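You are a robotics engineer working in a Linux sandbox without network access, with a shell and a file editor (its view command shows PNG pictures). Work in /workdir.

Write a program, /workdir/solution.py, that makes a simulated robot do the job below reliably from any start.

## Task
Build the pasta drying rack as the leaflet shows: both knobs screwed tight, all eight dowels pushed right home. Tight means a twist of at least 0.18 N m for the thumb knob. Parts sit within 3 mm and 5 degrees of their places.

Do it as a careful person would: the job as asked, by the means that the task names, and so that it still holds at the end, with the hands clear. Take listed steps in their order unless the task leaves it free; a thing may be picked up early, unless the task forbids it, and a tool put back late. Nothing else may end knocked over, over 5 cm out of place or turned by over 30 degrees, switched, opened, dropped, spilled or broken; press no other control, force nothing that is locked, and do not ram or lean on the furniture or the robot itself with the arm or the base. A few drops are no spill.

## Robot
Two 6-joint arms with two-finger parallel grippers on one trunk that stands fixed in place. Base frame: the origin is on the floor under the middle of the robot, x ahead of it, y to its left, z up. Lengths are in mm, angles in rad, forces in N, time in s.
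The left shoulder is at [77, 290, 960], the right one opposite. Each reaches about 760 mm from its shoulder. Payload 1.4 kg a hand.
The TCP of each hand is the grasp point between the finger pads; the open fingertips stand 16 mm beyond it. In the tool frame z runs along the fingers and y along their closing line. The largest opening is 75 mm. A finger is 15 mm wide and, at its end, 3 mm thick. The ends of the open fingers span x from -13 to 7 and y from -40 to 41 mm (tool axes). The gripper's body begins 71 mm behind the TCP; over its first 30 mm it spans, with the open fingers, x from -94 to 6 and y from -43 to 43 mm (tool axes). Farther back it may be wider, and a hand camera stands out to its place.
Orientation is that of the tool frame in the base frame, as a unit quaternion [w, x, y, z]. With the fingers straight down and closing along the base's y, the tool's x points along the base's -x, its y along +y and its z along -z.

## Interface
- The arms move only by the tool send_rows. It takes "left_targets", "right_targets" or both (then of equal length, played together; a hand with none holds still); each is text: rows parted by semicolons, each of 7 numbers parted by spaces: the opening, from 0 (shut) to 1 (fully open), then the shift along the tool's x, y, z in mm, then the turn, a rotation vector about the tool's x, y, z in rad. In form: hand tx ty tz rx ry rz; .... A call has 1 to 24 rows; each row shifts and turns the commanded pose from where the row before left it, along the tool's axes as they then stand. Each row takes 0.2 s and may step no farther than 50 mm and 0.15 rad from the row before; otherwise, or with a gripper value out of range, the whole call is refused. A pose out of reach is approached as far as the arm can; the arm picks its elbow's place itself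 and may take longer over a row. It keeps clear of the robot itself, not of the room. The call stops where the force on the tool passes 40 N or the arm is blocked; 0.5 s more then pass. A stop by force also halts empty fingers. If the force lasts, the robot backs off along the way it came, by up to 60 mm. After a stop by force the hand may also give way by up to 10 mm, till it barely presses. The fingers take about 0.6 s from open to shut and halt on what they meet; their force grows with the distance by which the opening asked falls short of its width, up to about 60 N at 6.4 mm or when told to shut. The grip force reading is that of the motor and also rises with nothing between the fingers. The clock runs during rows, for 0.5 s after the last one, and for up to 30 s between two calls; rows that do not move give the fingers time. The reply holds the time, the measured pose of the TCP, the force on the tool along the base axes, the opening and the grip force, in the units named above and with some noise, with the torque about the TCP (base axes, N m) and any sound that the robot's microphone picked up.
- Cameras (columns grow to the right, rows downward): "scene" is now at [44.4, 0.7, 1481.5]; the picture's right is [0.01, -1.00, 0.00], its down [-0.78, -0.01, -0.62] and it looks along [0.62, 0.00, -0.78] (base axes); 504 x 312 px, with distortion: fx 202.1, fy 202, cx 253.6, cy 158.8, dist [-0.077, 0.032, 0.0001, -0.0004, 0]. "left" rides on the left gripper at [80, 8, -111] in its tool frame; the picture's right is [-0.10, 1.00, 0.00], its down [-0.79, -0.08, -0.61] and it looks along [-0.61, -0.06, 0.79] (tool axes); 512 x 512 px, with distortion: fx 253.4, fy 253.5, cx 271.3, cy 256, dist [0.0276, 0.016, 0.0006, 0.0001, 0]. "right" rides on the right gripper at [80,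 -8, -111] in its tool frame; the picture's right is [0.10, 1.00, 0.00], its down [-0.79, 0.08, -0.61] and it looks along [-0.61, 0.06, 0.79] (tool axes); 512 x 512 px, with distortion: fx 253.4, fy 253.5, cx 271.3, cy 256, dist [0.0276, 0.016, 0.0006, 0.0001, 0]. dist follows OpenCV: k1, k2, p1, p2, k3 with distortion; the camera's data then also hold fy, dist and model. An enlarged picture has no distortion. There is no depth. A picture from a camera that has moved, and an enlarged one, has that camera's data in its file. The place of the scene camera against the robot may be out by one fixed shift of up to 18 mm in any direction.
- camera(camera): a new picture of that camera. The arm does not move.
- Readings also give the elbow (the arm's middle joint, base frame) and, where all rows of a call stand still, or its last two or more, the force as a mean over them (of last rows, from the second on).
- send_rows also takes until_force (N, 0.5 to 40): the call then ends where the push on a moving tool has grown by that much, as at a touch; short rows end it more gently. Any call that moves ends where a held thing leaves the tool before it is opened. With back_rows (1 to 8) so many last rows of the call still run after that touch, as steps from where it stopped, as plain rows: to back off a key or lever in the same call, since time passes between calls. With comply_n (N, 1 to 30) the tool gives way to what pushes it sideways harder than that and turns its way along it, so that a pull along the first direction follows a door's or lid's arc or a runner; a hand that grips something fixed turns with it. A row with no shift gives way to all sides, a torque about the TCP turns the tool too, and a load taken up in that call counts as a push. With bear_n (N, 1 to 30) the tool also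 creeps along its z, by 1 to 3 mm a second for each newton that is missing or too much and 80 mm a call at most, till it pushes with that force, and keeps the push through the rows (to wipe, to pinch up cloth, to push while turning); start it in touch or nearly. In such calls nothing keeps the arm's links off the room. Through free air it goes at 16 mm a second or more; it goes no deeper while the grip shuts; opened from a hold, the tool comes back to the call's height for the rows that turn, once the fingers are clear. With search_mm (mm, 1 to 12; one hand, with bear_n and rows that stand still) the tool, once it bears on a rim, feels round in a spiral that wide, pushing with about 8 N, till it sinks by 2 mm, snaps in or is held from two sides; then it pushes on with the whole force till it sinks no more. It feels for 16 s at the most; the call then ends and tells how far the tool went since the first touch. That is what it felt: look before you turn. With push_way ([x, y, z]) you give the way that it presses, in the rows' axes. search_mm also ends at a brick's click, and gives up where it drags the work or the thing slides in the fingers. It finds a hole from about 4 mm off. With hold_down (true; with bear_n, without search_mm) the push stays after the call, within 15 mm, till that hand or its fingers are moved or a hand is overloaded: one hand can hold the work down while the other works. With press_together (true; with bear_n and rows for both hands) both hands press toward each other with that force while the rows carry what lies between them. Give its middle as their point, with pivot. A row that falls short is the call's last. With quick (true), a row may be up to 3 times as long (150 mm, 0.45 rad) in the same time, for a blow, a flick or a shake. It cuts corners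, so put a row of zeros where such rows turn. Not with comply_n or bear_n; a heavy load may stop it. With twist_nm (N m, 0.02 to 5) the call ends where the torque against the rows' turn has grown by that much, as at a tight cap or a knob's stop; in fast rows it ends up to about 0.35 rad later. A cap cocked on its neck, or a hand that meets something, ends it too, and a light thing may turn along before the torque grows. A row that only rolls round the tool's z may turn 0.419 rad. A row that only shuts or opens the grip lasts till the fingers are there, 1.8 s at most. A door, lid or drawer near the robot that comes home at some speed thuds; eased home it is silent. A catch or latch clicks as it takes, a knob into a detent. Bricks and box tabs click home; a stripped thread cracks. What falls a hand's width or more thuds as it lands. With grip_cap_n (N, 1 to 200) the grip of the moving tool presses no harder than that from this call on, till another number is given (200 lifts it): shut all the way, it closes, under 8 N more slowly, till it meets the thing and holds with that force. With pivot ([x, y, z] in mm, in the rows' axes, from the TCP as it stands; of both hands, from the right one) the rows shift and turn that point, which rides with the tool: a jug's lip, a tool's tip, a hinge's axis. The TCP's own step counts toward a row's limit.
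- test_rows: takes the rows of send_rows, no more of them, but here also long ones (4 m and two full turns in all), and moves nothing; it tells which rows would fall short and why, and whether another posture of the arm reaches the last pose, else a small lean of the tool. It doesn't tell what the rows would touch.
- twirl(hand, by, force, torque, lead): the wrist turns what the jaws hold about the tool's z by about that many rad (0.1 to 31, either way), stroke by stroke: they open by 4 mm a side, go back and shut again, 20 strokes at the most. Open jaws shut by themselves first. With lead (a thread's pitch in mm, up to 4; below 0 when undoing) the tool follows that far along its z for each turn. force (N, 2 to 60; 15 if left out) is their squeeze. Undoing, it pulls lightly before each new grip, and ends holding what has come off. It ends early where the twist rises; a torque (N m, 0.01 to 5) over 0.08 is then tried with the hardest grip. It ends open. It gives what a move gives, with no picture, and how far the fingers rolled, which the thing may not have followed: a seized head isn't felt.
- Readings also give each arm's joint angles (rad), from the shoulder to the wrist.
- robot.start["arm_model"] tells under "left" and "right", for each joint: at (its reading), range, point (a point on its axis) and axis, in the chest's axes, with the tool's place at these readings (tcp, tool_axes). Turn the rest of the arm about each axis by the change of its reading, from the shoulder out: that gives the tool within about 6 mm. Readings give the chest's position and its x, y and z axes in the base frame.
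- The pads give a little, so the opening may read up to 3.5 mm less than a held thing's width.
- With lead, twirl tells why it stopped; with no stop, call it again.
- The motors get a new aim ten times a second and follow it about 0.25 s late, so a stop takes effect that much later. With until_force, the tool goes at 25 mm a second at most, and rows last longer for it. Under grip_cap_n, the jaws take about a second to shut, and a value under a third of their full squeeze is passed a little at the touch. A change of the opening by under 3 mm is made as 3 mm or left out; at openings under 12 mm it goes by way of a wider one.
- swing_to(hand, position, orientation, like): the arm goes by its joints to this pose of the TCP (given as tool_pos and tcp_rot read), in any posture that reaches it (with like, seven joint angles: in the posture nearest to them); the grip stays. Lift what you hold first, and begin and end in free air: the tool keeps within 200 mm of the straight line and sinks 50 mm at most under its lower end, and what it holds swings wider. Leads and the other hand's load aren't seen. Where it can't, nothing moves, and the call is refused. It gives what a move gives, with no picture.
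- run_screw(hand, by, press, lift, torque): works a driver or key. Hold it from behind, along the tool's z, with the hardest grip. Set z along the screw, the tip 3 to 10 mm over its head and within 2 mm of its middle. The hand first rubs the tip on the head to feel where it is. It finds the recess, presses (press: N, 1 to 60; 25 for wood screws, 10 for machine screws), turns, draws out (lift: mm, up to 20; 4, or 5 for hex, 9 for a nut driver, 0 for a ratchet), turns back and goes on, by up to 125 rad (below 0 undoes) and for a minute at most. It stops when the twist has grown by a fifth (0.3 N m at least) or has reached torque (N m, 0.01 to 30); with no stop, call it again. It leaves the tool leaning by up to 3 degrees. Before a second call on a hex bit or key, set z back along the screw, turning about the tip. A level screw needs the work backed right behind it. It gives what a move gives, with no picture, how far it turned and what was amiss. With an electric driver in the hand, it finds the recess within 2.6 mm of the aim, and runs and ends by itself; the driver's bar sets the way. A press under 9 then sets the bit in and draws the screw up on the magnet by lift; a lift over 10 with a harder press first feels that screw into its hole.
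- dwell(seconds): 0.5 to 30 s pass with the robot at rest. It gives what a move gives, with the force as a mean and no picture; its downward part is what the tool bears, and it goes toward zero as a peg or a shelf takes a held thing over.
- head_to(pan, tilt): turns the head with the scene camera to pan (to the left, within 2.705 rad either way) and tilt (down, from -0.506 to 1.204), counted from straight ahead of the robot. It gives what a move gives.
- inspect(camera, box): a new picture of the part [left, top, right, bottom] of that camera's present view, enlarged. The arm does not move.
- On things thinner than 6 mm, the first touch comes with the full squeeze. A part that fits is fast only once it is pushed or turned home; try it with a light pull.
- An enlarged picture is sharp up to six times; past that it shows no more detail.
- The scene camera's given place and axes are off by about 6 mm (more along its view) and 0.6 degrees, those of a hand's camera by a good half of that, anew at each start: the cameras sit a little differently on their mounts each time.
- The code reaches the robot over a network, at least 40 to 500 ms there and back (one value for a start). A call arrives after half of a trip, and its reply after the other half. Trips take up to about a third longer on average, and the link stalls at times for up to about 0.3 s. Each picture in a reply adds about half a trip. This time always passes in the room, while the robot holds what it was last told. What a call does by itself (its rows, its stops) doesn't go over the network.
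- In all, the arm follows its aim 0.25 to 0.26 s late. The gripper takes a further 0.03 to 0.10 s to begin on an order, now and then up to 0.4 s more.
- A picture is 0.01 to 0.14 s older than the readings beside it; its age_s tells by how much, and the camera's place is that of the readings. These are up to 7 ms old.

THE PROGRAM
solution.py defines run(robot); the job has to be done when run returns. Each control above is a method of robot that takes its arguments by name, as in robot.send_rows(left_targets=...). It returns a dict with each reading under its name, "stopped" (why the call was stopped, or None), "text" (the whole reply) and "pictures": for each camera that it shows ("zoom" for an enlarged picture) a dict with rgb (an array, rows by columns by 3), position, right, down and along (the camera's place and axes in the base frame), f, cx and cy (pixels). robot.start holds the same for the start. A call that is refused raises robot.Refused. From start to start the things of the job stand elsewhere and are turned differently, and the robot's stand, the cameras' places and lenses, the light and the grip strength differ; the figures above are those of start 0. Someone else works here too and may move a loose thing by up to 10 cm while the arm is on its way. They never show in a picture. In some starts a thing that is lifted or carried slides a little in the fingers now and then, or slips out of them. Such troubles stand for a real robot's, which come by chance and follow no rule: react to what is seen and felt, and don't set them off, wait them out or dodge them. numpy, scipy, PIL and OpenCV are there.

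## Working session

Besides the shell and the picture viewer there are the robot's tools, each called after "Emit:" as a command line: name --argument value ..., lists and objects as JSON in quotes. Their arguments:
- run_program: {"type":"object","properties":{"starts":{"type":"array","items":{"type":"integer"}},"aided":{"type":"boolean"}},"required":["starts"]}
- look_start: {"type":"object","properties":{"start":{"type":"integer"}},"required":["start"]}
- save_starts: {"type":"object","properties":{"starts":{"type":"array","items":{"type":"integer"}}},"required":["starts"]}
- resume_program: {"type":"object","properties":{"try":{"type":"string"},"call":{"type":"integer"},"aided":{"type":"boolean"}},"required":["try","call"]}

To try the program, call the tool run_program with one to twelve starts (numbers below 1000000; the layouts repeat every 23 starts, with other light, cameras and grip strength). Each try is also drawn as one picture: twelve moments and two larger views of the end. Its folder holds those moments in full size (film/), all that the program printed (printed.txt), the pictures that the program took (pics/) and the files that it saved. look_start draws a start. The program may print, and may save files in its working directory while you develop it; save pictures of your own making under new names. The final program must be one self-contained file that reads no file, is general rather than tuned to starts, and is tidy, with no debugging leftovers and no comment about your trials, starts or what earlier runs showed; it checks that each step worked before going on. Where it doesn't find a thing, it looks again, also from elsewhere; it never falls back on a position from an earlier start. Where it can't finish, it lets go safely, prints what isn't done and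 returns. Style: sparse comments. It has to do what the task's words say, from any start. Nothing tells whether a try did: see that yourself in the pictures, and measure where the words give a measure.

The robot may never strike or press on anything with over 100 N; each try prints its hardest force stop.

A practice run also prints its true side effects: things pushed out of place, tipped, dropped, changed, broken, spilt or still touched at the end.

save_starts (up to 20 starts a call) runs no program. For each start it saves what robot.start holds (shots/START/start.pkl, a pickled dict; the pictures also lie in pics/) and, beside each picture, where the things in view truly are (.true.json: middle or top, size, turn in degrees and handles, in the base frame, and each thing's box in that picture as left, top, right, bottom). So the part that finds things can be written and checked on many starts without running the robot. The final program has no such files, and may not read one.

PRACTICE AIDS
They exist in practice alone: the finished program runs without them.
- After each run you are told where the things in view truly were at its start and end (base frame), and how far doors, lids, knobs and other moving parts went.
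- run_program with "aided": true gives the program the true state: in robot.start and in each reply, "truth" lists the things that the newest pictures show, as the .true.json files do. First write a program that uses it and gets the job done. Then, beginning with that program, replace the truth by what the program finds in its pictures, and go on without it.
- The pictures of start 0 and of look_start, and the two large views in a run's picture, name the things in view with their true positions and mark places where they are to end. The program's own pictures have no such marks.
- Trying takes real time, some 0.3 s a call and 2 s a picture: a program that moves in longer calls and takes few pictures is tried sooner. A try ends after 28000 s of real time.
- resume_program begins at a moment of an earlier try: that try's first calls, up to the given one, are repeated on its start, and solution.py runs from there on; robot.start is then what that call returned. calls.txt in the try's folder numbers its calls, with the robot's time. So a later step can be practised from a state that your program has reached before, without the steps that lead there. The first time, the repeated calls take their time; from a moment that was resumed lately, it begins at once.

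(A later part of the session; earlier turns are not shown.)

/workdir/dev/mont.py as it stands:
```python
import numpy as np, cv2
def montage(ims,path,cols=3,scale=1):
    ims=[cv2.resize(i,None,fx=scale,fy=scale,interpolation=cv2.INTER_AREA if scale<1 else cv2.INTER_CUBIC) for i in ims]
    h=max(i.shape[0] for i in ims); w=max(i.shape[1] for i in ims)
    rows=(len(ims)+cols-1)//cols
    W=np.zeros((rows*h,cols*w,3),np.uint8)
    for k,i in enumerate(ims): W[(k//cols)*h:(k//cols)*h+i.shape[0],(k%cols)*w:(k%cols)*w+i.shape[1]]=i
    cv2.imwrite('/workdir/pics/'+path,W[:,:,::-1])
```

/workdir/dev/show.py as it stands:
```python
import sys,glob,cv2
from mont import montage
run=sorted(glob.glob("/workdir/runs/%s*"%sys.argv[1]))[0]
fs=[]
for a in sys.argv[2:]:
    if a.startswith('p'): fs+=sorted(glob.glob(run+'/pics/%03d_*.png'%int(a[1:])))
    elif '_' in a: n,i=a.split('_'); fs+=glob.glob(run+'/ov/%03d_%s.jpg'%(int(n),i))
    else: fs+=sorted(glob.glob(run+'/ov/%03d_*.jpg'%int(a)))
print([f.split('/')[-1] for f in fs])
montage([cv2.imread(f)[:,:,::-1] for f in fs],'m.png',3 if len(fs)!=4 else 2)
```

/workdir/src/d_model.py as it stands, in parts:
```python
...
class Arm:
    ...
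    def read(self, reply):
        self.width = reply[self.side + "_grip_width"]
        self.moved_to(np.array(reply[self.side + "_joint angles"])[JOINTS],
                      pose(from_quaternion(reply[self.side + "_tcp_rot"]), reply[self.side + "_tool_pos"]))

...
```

```bash
cd /workdir; awk '/DROP post/{f=1} f' runs/060_start405/log.txt | grep "sighting post 0.[7-9]\|TROUBLE\|STEP\|plan\|fetch\|lay\|pass\|HEARD\|ALONG [bp]\|standing\| look " | head -42 | cut -c1-150
```

```text
  [91] HEARD ['heard: thud']
   at mind_grips:157 < play:147 < play2:127 < travel:234 < go:228 call 93
TROUBLE Trouble('the post slipped from the grip')
STEP recover [False] call 93 t 110 real 130
STEP confirm [] call 116 t 119 real 150
   standing out post 9.27 0.61
TROUBLE Trouble('the post is not where it was')
STEP recover [False] call 122 t 135 real 160
STEP confirm [] call 143 t 142 real 182
TROUBLE Trouble('the post has left its place')
STEP recover [True] call 149 t 161 real 193
   sighting post 0.84 4 False 0.04 95 [ 635.07 -267.11  751.94] [ 0.93 -0.36  0.  ]
   sighting post 0.74 3 True 0.44 100 [745.9  116.8  751.94] [-0.  0.  1.]
STEP set_post [] call 175 t 161 real 233
   plan right post [ 596.48 -165.85  751.95] [ -3.   0. 142.] [ 0.82  0.   -0.57] 1
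   look dist 47.7 aside [-0.5  2.9  0. ] doubt 1.60 in hand [115.3  -0.6  83.3] [   0.9 -125.    -0.8]
   look dist 47.6 aside [-0.   2.8  0. ] doubt 1.09 in hand [115.6  -0.6  83. ] [   1.  -124.9   -0.9]
   look dist 47.8 aside [0.1 2.7 0. ] doubt 1.01 in hand [115.7  -0.6  82.9] [   1.  -124.8   -0.9]
   look dist 41.8 aside [-2.7 -0.2 -0. ] doubt 0.71 in hand [115.5  -0.6  82.9] [   1.1 -124.9   -1. ]
   look dist 42.3 aside [-0.6 -0.9 -0. ] doubt 0.77 in hand [115.5  -0.6  82.8] [   1.1 -124.9   -1. ]
   look dist 42.2 aside [ 1.5 -0.1  0. ] doubt 0.76 in hand [115.5  -0.5  82.8] [   1.1 -124.9   -0.9]
   look dist 42.7 aside [3.9 1.  0. ] doubt 1.11 in hand [115.1  -0.4  82.7] [   1.1 -125.    -0.9]
   look dist 42.6 aside [-1.1 -0.6 -0. ] doubt 1.01 in hand [115.1  -0.4  82.4] [   1.1 -124.9   -0.9]
   look dist 42.6 aside [4.4 1.9 0. ] doubt 0.90 in hand [115.2  -0.3  82.5] [   1.1 -124.9   -0.8]
   look dist 42.7 aside [ 1.5 -0.1  0. ] doubt 0.95 in hand [115.2  -0.3  82.4] [   1.1 -124.9   -0.8]
   look dist 43.4 aside [1.4 0.8 0. ] doubt 0.86 in hand [115.2  -0.3  82.4] [   1.  -124.9   -0.8]
   look dist 42.9 aside [4.8 2.5 0. ] doubt 0.84 in hand [115.1  -0.2  82.3] [   1.2 -124.9   -0.8]
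   look dist 42.7 aside [-0.3  0.  -0. ] doubt 0.94 in hand [115.2  -0.2  82.2] [   1.2 -124.8   -0.8]
   look dist 44.6 aside [2.  1.5 0. ] doubt 0.81 in hand [114.9  -0.2  82.3] [   1.1 -124.9   -0.7]
TROUBLE Trouble('the post would not go in')
STEP recover [False] call 330 t 315 real 410
STEP set_post [] call 351 t 320 real 430
   plan right post [ 192.47 -494.49  883.53] [ -1.74  -0.15 141.34] [ 0.82  0.02 -0.57] 1
   look dist 45.4 aside [1.7 3.4 0. ] doubt 1.03 in hand [114.9  -0.2  82.3] [   1.1 -124.9   -0.7]
   look dist 45.5 aside [1.8 3.3 0. ] doubt 0.98 in hand [115.   -0.1  82.2] [   1.1 -124.8   -0.7]
   look dist 45.6 aside [1.8 3.3 0. ] doubt 0.97 in hand [115.   -0.1  82.1] [   1.1 -124.8   -0.7]
   look dist 42.5 aside [-3.5 -1.4 -0. ] doubt 0.76 in hand [114.9  -0.1  82.2] [   1.  -124.8   -0.6]
   look dist 43.1 aside [3.9 2.2 0. ] doubt 0.79 in hand [115.   -0.1  82.1] [   1.1 -124.8   -0.7]
   look dist 42.9 aside [2.5 1.4 0. ] doubt 0.92 in hand [115.   -0.1  82.1] [   1.1 -124.8   -0.7]
   look dist 43.0 aside [4.5 2.9 0. ] doubt 0.95 in hand [115.   -0.1  82.1] [   1.1 -124.8   -0.7]
   look dist 42.7 aside [ 0.5 -0.2 -0. ] doubt 0.97 in hand [115.1  -0.1  82. ] [   1.1 -124.8   -0.7]
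   look dist 43.2 aside [4.5 2.9 0. ] doubt 0.97 in hand [115.1  -0.1  82. ] [   1.1 -124.8   -0.6]
```

```bash
cd /workdir; n=$(awk '/look dist 18.7/{print p; exit} /^  fit/{p=$1}' runs/060_start401/log.txt | tr -d fit); cd dev; python3 show.py 060_start401 144 $((n-8)); cd ..;  python3 - <<'EOF'
import glob,re,collections
d=collections.defaultdict(list)
for f in glob.glob('/workdir/runs/05[79]_*/log.txt')+glob.glob('/workdir/runs/060_*/log.txt'):
    L=open(f).read().split('\n')
    for i,l in enumerate(L):
        m=re.match(r'   standing out (beam) (\S+) (\S+)',l)
        if m:
            v=[float(x) for k in range(1,14 if '060' in f else 7) for x in re.findall(r'\w\w:(\d\.\d\d)/',L[i-k])[:1]]
            d[m[1]].append((max(v),float(m[2])))
for k,v in d.items(): print(k,len(v),sorted(v)[:22])
EOF
for s in 408 409; do grep -B14 "TROUBLE Trouble('the rack is not" runs/060_start$s/log.txt | cut -c1-170; done
```

```text
['144_0.jpg', '144_1.jpg', '144_2.jpg', '198_0.jpg', '198_1.jpg', '198_2.jpg', '198_3.jpg']
beam 39 [(0.54, 22.53), (0.54, 39.79), (0.55, 22.91), (0.55, 25.36), (0.56, 24.28), (0.56, 24.29), (0.56, 24.42), (0.58, 26.16), (0.65, 24.55), (0.68, 27.22), (0.77, 31.77), (0.92, 0.49), (0.95, -0.06), (0.95, 0.36), (0.96, 0.2), (0.96, 0.24), (0.96, 0.3), (0.96, 0.35), (0.96, 0.69), (0.96, 0.8), (0.97, -0.05), (0.97, 0.11)]
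  fit204 [230] s5+r1 t=258 (0.2s) s=0.0 
  fit205 [230] s5+r1 t=258 (0.1s) s=0.0 
  fit206 [230] s5+r1 t=258 (0.1s) s=0.0 
   look dist 3.1 aside [-0.2 -0.2  0. ] doubt 4.20 in hand [132.7  -0.3  50.3] [  -0.  -109.2   -0.1]
  [231] F0 out -3.0 dist 0.8 aside [-0.8  0.8  0. ] ang [-0.2  0.5  0.2] trim [0. 0. 0.] [0. 0. 0.] F [-3.5 -4.8 -0.8] w 23.2
  [232] F0 out -6.0 dist 0.6 aside [-1.   0.9  0. ] ang [-0.1  0.5  0.2] trim [0. 0. 0.] [0. 0. 0.] F [-3.5 -3.7  0.6] w 23.2
  [233] TEXT right lag [ -8.8  -5.2 -28. ] [-3.3  3.7  0.8] q [ 0.82  0.85  1.4  -0.24  2.31  0.33] ["right joints allow a turn about the tool's z of: [1.745, -2.443]"]
  [233] F3.5 out -1.4 dist 0.1 aside [-0.3 -0.3  0. ] ang [-0.2  0.1  0. ] trim [0. 0. 0.] [0. 0. 0.] F [2.  2.4 3.3] w 23.2
  [234] F0 out -1.4 dist 1.3 aside [-0.9  0.4  0. ] ang [-0.1  0.3  0.2] trim [0. 0. 0.] [0. 0. 0.] F [-3.1 -3.3 -0.3] w 23.2
  fit207 [237] s5+r1+r3 t=264 (0.1s) s=0.0 
  fit208 [237] s5+r1+r3 t=264 (0.3s) s=0.0 
  fit209 [237] s5+r1+r3 t=264 (0.1s) s=0.0 
   look dist 1.2 aside [-0.2  0.1  0. ] doubt 4.21 in hand [132.7  -0.3  50.3] [  -0.  -109.2   -0.1]
   at look:63 < look:168 < press_home:162 < slide_foot:230 < set_post:241 call 237
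TROUBLE Trouble('the rack is not where it should be')
  fit340 [342] s5+r1 t=456 (0.4s) s=0.0 
  fit341 [342] s5+r1 t=456 (0.3s) s=0.0 
  fit342 [342] s5+r1 t=456 (0.3s) s=0.0 
   look dist 3.0 aside [-0.2 -0.2  0. ] doubt 4.20 in hand [134.5   0.1  52.9] [  -0.  -109.     0.1]
  [343] F0 out -3.0 dist 0.3 aside [-0.7  0.4  0. ] ang [-0.3  0.3  0.1] trim [0. 0. 0.] [0. 0. 0.] F [-7.3 -6.1  1.3] w 23.4
  [344] F0 out -6.0 dist 0.4 aside [-1.4  0.9  0. ] ang [-0.3  0.3 -0. ] trim [0. 0. 0.] [0. 0. 0.] F [-1.4  1.3  2.2] w 23.4
  [345] TEXT right lag [ -9.2  -5.5 -24.7] [-3.1  3.9  0.6] q [ 0.78  0.58  1.89 -0.45  2.31  0.35] ["right joints allow a turn about the tool's z of: [1.745, -2.443]"]
  [345] F3.5 out -1.6 dist 0.2 aside [-1.2  0.1  0. ] ang [-0.1  0.3 -0.1] trim [0. 0. 0.] [0. 0. 0.] F [1.3 0.1 3.7] w 23.4
  [346] F0 out -1.3 dist 1.5 aside [-0.7  0.   0. ] ang [ 0.   0.1 -0. ] trim [0. 0. 0.] [0. 0. 0.] F [-2.9 -2.7 -1.2] w 23.4
  fit343 [349] s5+r1+r3 t=464 (0.3s) s=0.0 
  fit344 [349] s5+r1+r3 t=464 (0.4s) s=0.0 
  fit345 [349] s5+r1+r3 t=464 (0.5s) s=0.0 
   look dist 1.1 aside [-0.4  0.6 -0. ] doubt 4.22 in hand [134.5   0.1  52.9] [  -0.  -109.     0.1]
   at look:63 < look:168 < press_home:162 < slide_foot:230 < set_post:241 call 349
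TROUBLE Trouble('the rack is not where it should be')
```

View /workdir/pics/m.png

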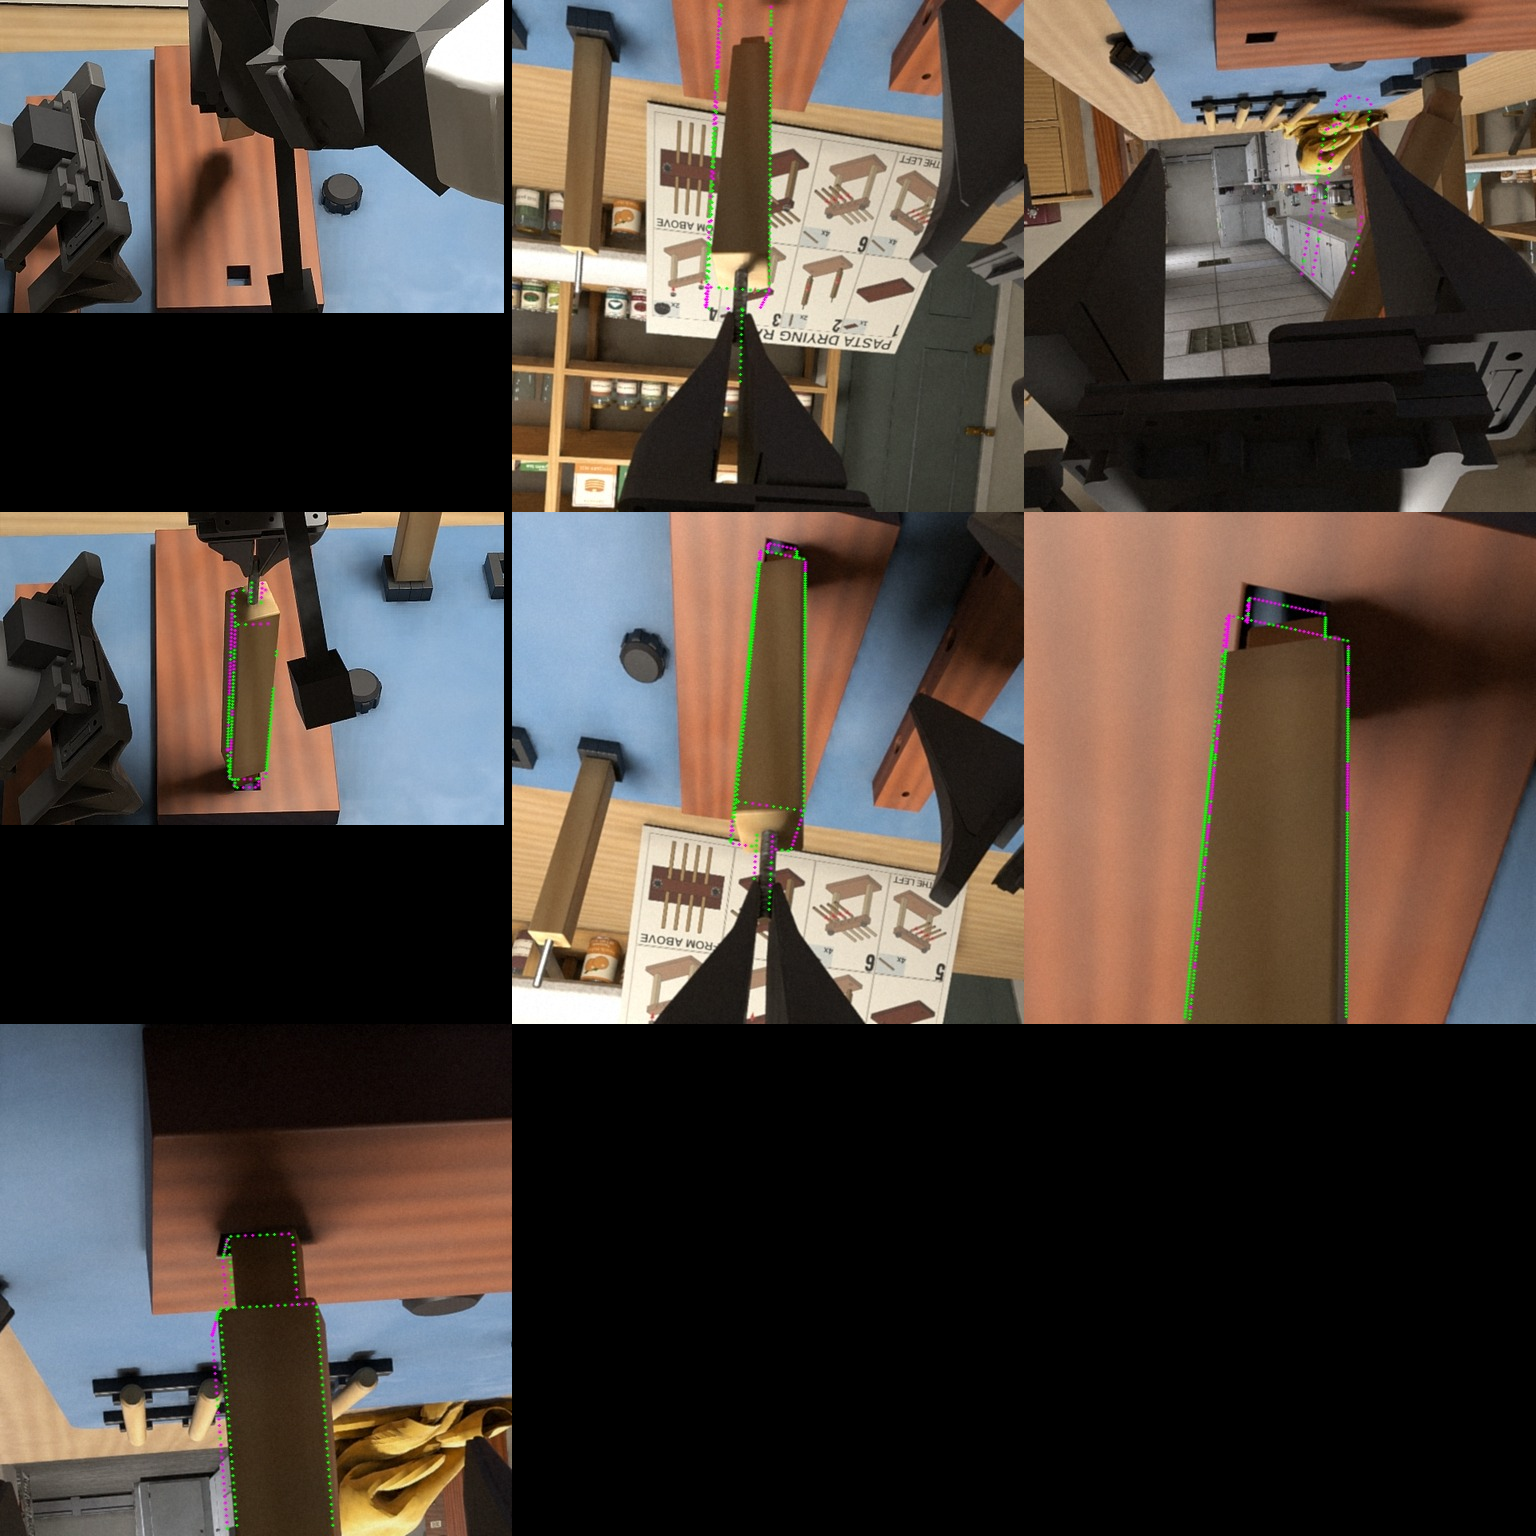

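```bash
cd /workdir; ls; ls src; wc -l src/*
```

```text
bak
ck
dev
pics
runs
shots
solution.py
src
start0
tab.py
__pycache__
a_geometry.py
b_shapes.py
c_picture.py
d_model.py
e_fit.py
f_find.py
g_motion.py
h_scene.py
i_hand.py
j_feed.py
k_build.py
l_run.py
      0 src/__pycache__
    142 src/a_geometry.py
    264 src/b_shapes.py
    102 src/c_picture.py
    326 src/d_model.py
    211 src/e_fit.py
    121 src/f_find.py
    262 src/g_motion.py
    265 src/h_scene.py
    291 src/i_hand.py
    193 src/j_feed.py
    389 src/k_build.py
     89 src/l_run.py
   2655 total
```

```bash
cd /workdir; cat src/h_*
```

```text
from g_motion import *

ON_BOARD = spread((5, 5, 0.15), (0.06, 0.06, 3))
PROPPED = spread((5, 5, 5), (5, 5, 3))
JOSTLED = spread((1.5, 1.5, 0), (0, 0, 1))
NUDGED = spread((0.15, 0.15, 0), (0, 0, 0.08))
SHOVED = spread((8, 8, 1), (0.5, 0.5, 5))
RAISED = spread(6, 2)
TILTED = spread(8, 7)


class Scene(Driver):
    """Finds the parts and learns the errors of the arms and cameras."""

    def cameras(self):
        return [self.left.camera, self.right.camera, self.world.head]

    def parts(self):
        return [self.foot, self.beam] + self.posts + self.dowels + self.knobs

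    def rack(self):
        return [body for body in self.parts() if body.carried_by(self.foot)]

    def frame(self):
        return [body for body in self.rack() if body not in self.dowels]

    def wobble(self, body, scale):
        body.loosen(spread(*body.shape.play) * scale, body.pose() @ shift(body.shape.pivot))

    def seat(self, body, parent, out=0.0):
        """Takes a part to be so far short of its seat, within its play."""
        body.place(parent, self.seats[body] @ body.shape.settled(out), np.zeros(6))
        self.wobble(body, 1 + out / 4)

    def reseat(self):
        """Forgets the errors that the fitted parts have gathered against each other."""
        for body in self.rack():
            if body.fitted and body not in self.knobs:
                self.seat(body, body.parent)

    def find_rack(self, views, without=None, scales=(1, 10)):
        """Fits the rack's frame, which may have been shifted or swayed."""
        def admit(scale):
            self.foot.loosen(NUDGED * scale)
            if self.beam.fitted and self.beam is not without:
                self.wobble(self.beam, 0.6 * np.sqrt(scale))

        bodies = [body for body in self.frame() if not body.carried_by(without or self.world.head)]
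        return self.world.fit_best(views, bodies, [lambda s=s: admit(s) for s in scales])

    def park(self, arm):
        s = -arm.sign
        X = pose(tool_axes(-s * 10 * DEG, 70 * DEG), (270, s * 480, 1000))
        if np.linalg.norm(gap(arm.pose(), X)[0]) > 15:
            self.travel(arm, X)
            self.resync(arm)

    def park_both(self):
        try:
            self.park(self.left)
        except Trouble:
            self.park(self.right)
            self.park(self.left)
        self.park(self.right)

    def overview(self):
        """Enlarged pictures from the head that together cover the work area."""
        B = self.board.pose()
        tiles = [corners((near, y - 180, 0), (far, y + 180, 0)) for near, far in ((-280, 60), (0, 330)) for y in (-340, 0, 340)]
        return [v for v in (self.view(self.world.head, apply(B, tile), 5) for tile in tiles) if v]

    def find_work_board(self):
        for pan, tilt in ((0.0, 0.95), (0.3, 0.95), (-0.3, 0.95), (0.0, 0.7), (0.0, 1.15)):
            self.call("head_to", pan=pan, tilt=tilt)
            picture = self.frames["scene"] = self.call("camera", camera="scene")["pictures"]["scene"]
            if self.world.head is None:
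                self.world.head = Body(self.world.filter, None, np.eye(4), np.zeros(6), name="scene")
            self.world.head.place(None, camera_pose(picture), spread((11, 11, 14), 0.45))
            view = View(picture, self.world.head)
            cast = colour_cast(view.rgb)
            if cast is None:
                continue
            view.camera.cast = cast
            X = find_board(view)
            if X is not None and view.shows(apply(X, Board().corners), 8).all():
                self.world.board = self.world.add("board", Board(), None, X, spread(18, (0.02, 0.02, 1.2)))
                self.first_views = self.overview()
                self.world.fit(self.first_views)
                return
        raise Trouble("the work board was not found")

    def list_parts(self):
        def unseen(name, shape, count):
            bodies = [self.world.add(name, shape, self.board, np.eye(4), np.zeros(6)) for _ in range(count)]
            for body in bodies:
                body.known = False
            return bodies

        (self.foot,), (self.beam,) = unseen("foot", Foot(), 1), unseen("beam", Beam(), 1)
        self.posts, self.dowels, self.knobs = unseen("post", Post(), 2), unseen("dowel", Dowel(), 8), unseen("knob", Knob(), 2)

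    def inside(self, X):
        """How far a pose on the board lies inside its edge, and the way out over the nearest edge."""
        room = BOARD[:2] / 2 - np.abs(X[:2, 3])
        axis = room.argmin()
        return room[axis], np.eye(3)[axis] * np.sign(X[axis, 3])

    def raised(self, X, up):
        """A place on the board that the head sees in the same spot, but higher."""
        sight = apply(inv(self.board.pose()), self.world.head.point()) - X[:3, 3]
        return shift(sight / sight[2] * up) @ X

    def lying(self, X, *poses):
        """Guesses (pose on the board, doubt) for a part that is seen at X and lies in one of these ways."""
        levels = [(0, ON_BOARD), (5, PROPPED)] if self.inside(X)[0] > -10 else [(-BOARD[2], ON_BOARD), (-6, PROPPED)]
        if self.foot.known and box_distance(apply(self.board.pose(), X[:3, 3]), self.foot.pose(), *self.foot.shape.boxes[0]) < 60:
            levels += [(FOOT[2], ON_BOARD), (12, PROPPED * 1.4)]
        return [(self.raised(X, up) @ local, sigmas) for up, sigmas in levels for local in poses]

    def rods(self, survey, pattern, count, apart):
        """Likely places of something long and wooden; on a table of the same colour it shows only as a change."""
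        return [found for colour in ("wood", "new") for found in survey.search(colour, *pattern, HALF_TURN, count, apart)]

    def beam_guesses(self, X):
        leaning = [(self.raised(X, 10) @ Beam.rest @ turned(EX, roll), spread((5, 5, 4), (8, 2, 3))) for roll in (-30, 30, -60, 60)]
        return self.lying(X, Beam.rest, shift(0, 0, BEAM[1] / 2) @ turned(EX, 90)) + leaning

    def knob_guesses(self, X):
        room, out = self.inside(X)
        levels = [z for z, possible in ((0, room > -6), (-BOARD[2], room < 6)) if possible]
        if self.foot.known and box_distance(apply(self.board.pose(), X[:3, 3]), self.foot.pose(), *self.foot.shape.boxes[0]) < 20:
            levels.append(FOOT[2])
        flat_ways = [np.eye(4), shift(0, 0, KNOB_H) @ turned(EX, 180)]
        on_side = [flat((0, 0, 15.3), yaw * DEG) @ turned(EY, 90) @ shift(0, 0, -7) for yaw in range(0, 360, 45)]
        guesses = [(self.raised(X, z) @ local, spread((5, 5, 0.15), (0.1, 0.1, 0))) for local in flat_ways for z in levels]
        if -25 < room < 6:
            guesses += [(shift(-EZ * 4) @ X @ turned(np.cross(EZ, out), tilt), spread((4, 4, 2), (5, 5, 0))) for tilt in (25, 40)]
        return guesses + [(self.raised(X, levels[0]) @ local, spread((0.4, 5, 5), (14, 0.3, 0))) for local in on_side]

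    def sightings(self, name, survey, count):
        """Likely places of a kind of part, as (score, guesses, what it stands in)."""
        if name == "foot":
            return [(score, self.lying(X, shift(0, 0, FOOT[2] / 2)), None)
                    for score, X in survey.search("red", *slab_pattern(*FOOT), HALF_TURN, count)]
        if name == "beam":
            found = survey.search("red", *slab_pattern(*BEAM, 9), HALF_TURN, count)
            if self.foot.known:
                on_foot = [self.foot.value @ shift(x, y, 0) for y in (-60, -40, 40, 60) for x in (0, -25, 25, -50, 50)]
                found += [(0.25, self.raised(X @ shift(0, 0, FOOT[2] / 2), -FOOT[2])) for X in on_foot]
            return [(score, self.beam_guesses(X), None) for score, X in found]
        if name == "post":
            standing = survey.search("wood", *POST_PATTERN, count=count, bonus=survey.mean("dark", HOLDER_PATTERN) - 0.5)
            return [(score, [(X @ shift(x, 0, 0), spread((4, 4, 0.1), (0.6, 0.6, 1.4))) for x in (0, -9, 9)], Holder())
                    for score, X in standing] + [(score, self.lying(X, Post.rest, turned(EZ, 180) @ Post.rest), None)
                                                 for score, X in self.rods(survey, slab_pattern(170, 24, 22, 9), count, 25)]
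        if name == "dowel":
            return [(score, [(X @ shift(0, 0, DOWEL_REST), spread((5, 5, 0.2), (0, 0.1, 2)))], Rest())
                    if survey.at("plain", REST_PATTERN, X) > 0.4
                    else (score, self.lying(self.raised(X @ shift(0, 0, 9), -9), Dowel.rest), None)
                    for score, X in self.rods(survey, slab_pattern(150, 12, 15, 8), count, 12)]
        found = survey.search("dark", *KNOB_PATTERN, count=count, apart=14, bonus=0.5 * survey.mean("plain", KNOB_TOP) - 0.3)
        found += survey.search("grey", *UNDERSIDE_PATTERN, count=count, apart=14, bonus=-0.2)
        return [(score, self.knob_guesses(X), None) for score, X in found]

    def close_views(self, X, shape, views):
        """An enlarged picture from the head of a part at X, and those of the views that come from the hands."""
        return self.pictures(apply(X, shape.corners), [self.world.head], 25) + [v for v in views if v.camera is not self.world.head]

    def search_for(self, missing, views):
        survey = Survey(self.world, views, self.first_views)
        for score, guesses, stand in sorted(self.sightings(missing[0].name, survey, len(missing) + 3), key=lambda s: -s[0]):
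            if score < 0.25 or not missing:
                break
            body = missing[0]
            X = self.board.pose() @ guesses[0][0]
            if any(np.linalg.norm(b.point(*b.shape.middle) - apply(X, b.shape.middle)) < 11 for b in self.parts() if b.known):
                continue
            close = self.close_views(X, body.shape, views)
            if stand is not None:
                stand = self.world.add("stand", stand, body, shift(0, 0, -guesses[0][0][2, 3]), np.zeros(6))
            group = self.frame() if body is self.foot else [body]
            report = self.world.fit_best(close, group, [lambda g=g: body.place(self.board, *g) for g in guesses], 2.0, 0.08)
            agree, seen = report.get(body, (0, 0))
            print('   sighting', body.name, round(score, 2), len(guesses), stand is not None, round(agree, 2), int(seen), body.point(), body.pose()[:3, 2])
            body.known = agree > 0.72 and seen > 24
            if body.known:
                missing.pop(0)
            if stand is not None:
                stand.attach(self.board)
                stand.known = body.known

    def take_stock(self, needed):
        """Checks the parts against new pictures and searches for those that are gone, till needed() is true."""
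        for arm in (None, self.left, self.right):
            views = self.overview()
            if arm is not None:
                if arm.held or not self.vantage(arm, self.board.point(0, -arm.sign * 120, 0), arm.sign * 25, 55, 430):
                    continue
                views.append(self.view(arm.camera))
            for body in self.parts():
                if body.known and not body.fitted and body.parent is self.board:
                    group = self.frame() if body is self.foot else [body]
                    changes = [lambda s=s: body.loosen(s, flat(body.point(*body.shape.middle))) for s in (JOSTLED, SHOVED)]
                    close = self.close_views(body.pose(), body.shape, views)
                    report = self.world.fit_best(close, group, changes)
                    if report.get(body, (0, 0))[0] > 0.45:
                        report.update(self.world.fit_along(close, body, 99))
                    agree, seen = report.get(body, (0, 0))
                    body.known = agree > 0.6 or seen < 10
                elif body.fitted and body in self.knobs and self.foot.known:
                    body.loosen(spread((0.3, 0.3, 2), 0))
                    agree, seen = self.world.fit(self.close_views(body.pose(), body.shape, views), [body]).get(body, (0, 0))
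                    if agree < 0.4 and seen > 20 and body not in self.tight:
                        self.lose(body)
            for name in ("foot", "beam", "post", "dowel", "knob"):
                missing = [b for b in self.parts() if b.name == name and not b.known and not b.fitted]
                if missing:
                    self.search_for(missing, views)
            if arm is not None:
                self.park(arm)
            if needed():
                return

    def vantage(self, arm, points, azimuth, elevation, distance=260.0, roll=0.0, keep_off=()):
        """Brings a hand's camera to the clear place nearest to the wish (in degrees and mm) that shows the points."""
        points = np.atleast_2d(points)
        steps = (range(-48, 49, 12), range(-24, 25, 8), (-40, 0, 40, 90, 150), (-40, -20, 0, 20, 40))
        away = np.stack(np.meshgrid(*steps), -1).reshape(-1, 4)
        wish = away[np.argsort(np.linalg.norm(away * (1, 1.3, 0.25, 0.5), axis=1))] + (azimuth, elevation + 90, distance, roll)
        sight = Rotation.from_euler("ZYZ", wish[:, [0, 1, 3]], degrees=True).as_matrix()
        eyes = points.mean(0) - sight[:, :, 2] * wish[:, 2:3]
        X = np.tile(np.eye(4), (len(wish), 1, 1))
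        X[:, :3, :3] = sight @ rot(EY * 17 * DEG)
        X[:, :3, 3] = eyes - X[:, :3, :3] @ arm.camera.value[:3, 3]
        Q, margin = arm.ik(X)
        good = np.flatnonzero(margin > 0.08)[:400]
        if len(good):
            good = good[self.room(arm, keep_off=keep_off).clearance(Q[good]) > 26]
        occluders = self.world.occluders(arm.camera, arm)
        for k in good[:60]:
            if self.world.hidden(eyes[k], points + unit(eyes[k] - points) * 20, occluders).mean() < 0.3:
                self.travel(arm, X[k])
                return True
        return False

    def pictures(self, points, cameras=None, border=25.0):
        """Enlarged pictures of the points from each camera that has a clear view of some of them."""
        points, views = np.atleast_2d(points), []
        for camera in cameras or self.cameras():
            if np.linalg.norm(camera.point() - points.mean(0)) < 480 or camera is self.world.head:
                views.append(self.view(camera, points, border))
        return [view for view in views if view]

    def calibrate(self, arm):
        target = self.board.point(0, -arm.sign * 60, 35)
        for azimuth, elevation, distance, roll in ((20, 50, 400, 0), (70, 30, 330, 45), (-5, 25, 330, -45), (50, 65, 290, -50),
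                                                   (15, 55, 290, 60)):
            if self.vantage(arm, target, arm.sign * azimuth, elevation, distance, arm.sign * roll):
                view = self.view(arm.camera)
                cast = colour_cast(view.rgb)
                if cast is not None and not arm.camera.cast.any():
                    arm.camera.cast = cast
                self.world.fit([view], [arm.fingers], 0.75)
                self.world.fit([view])
        self.park(arm)
```

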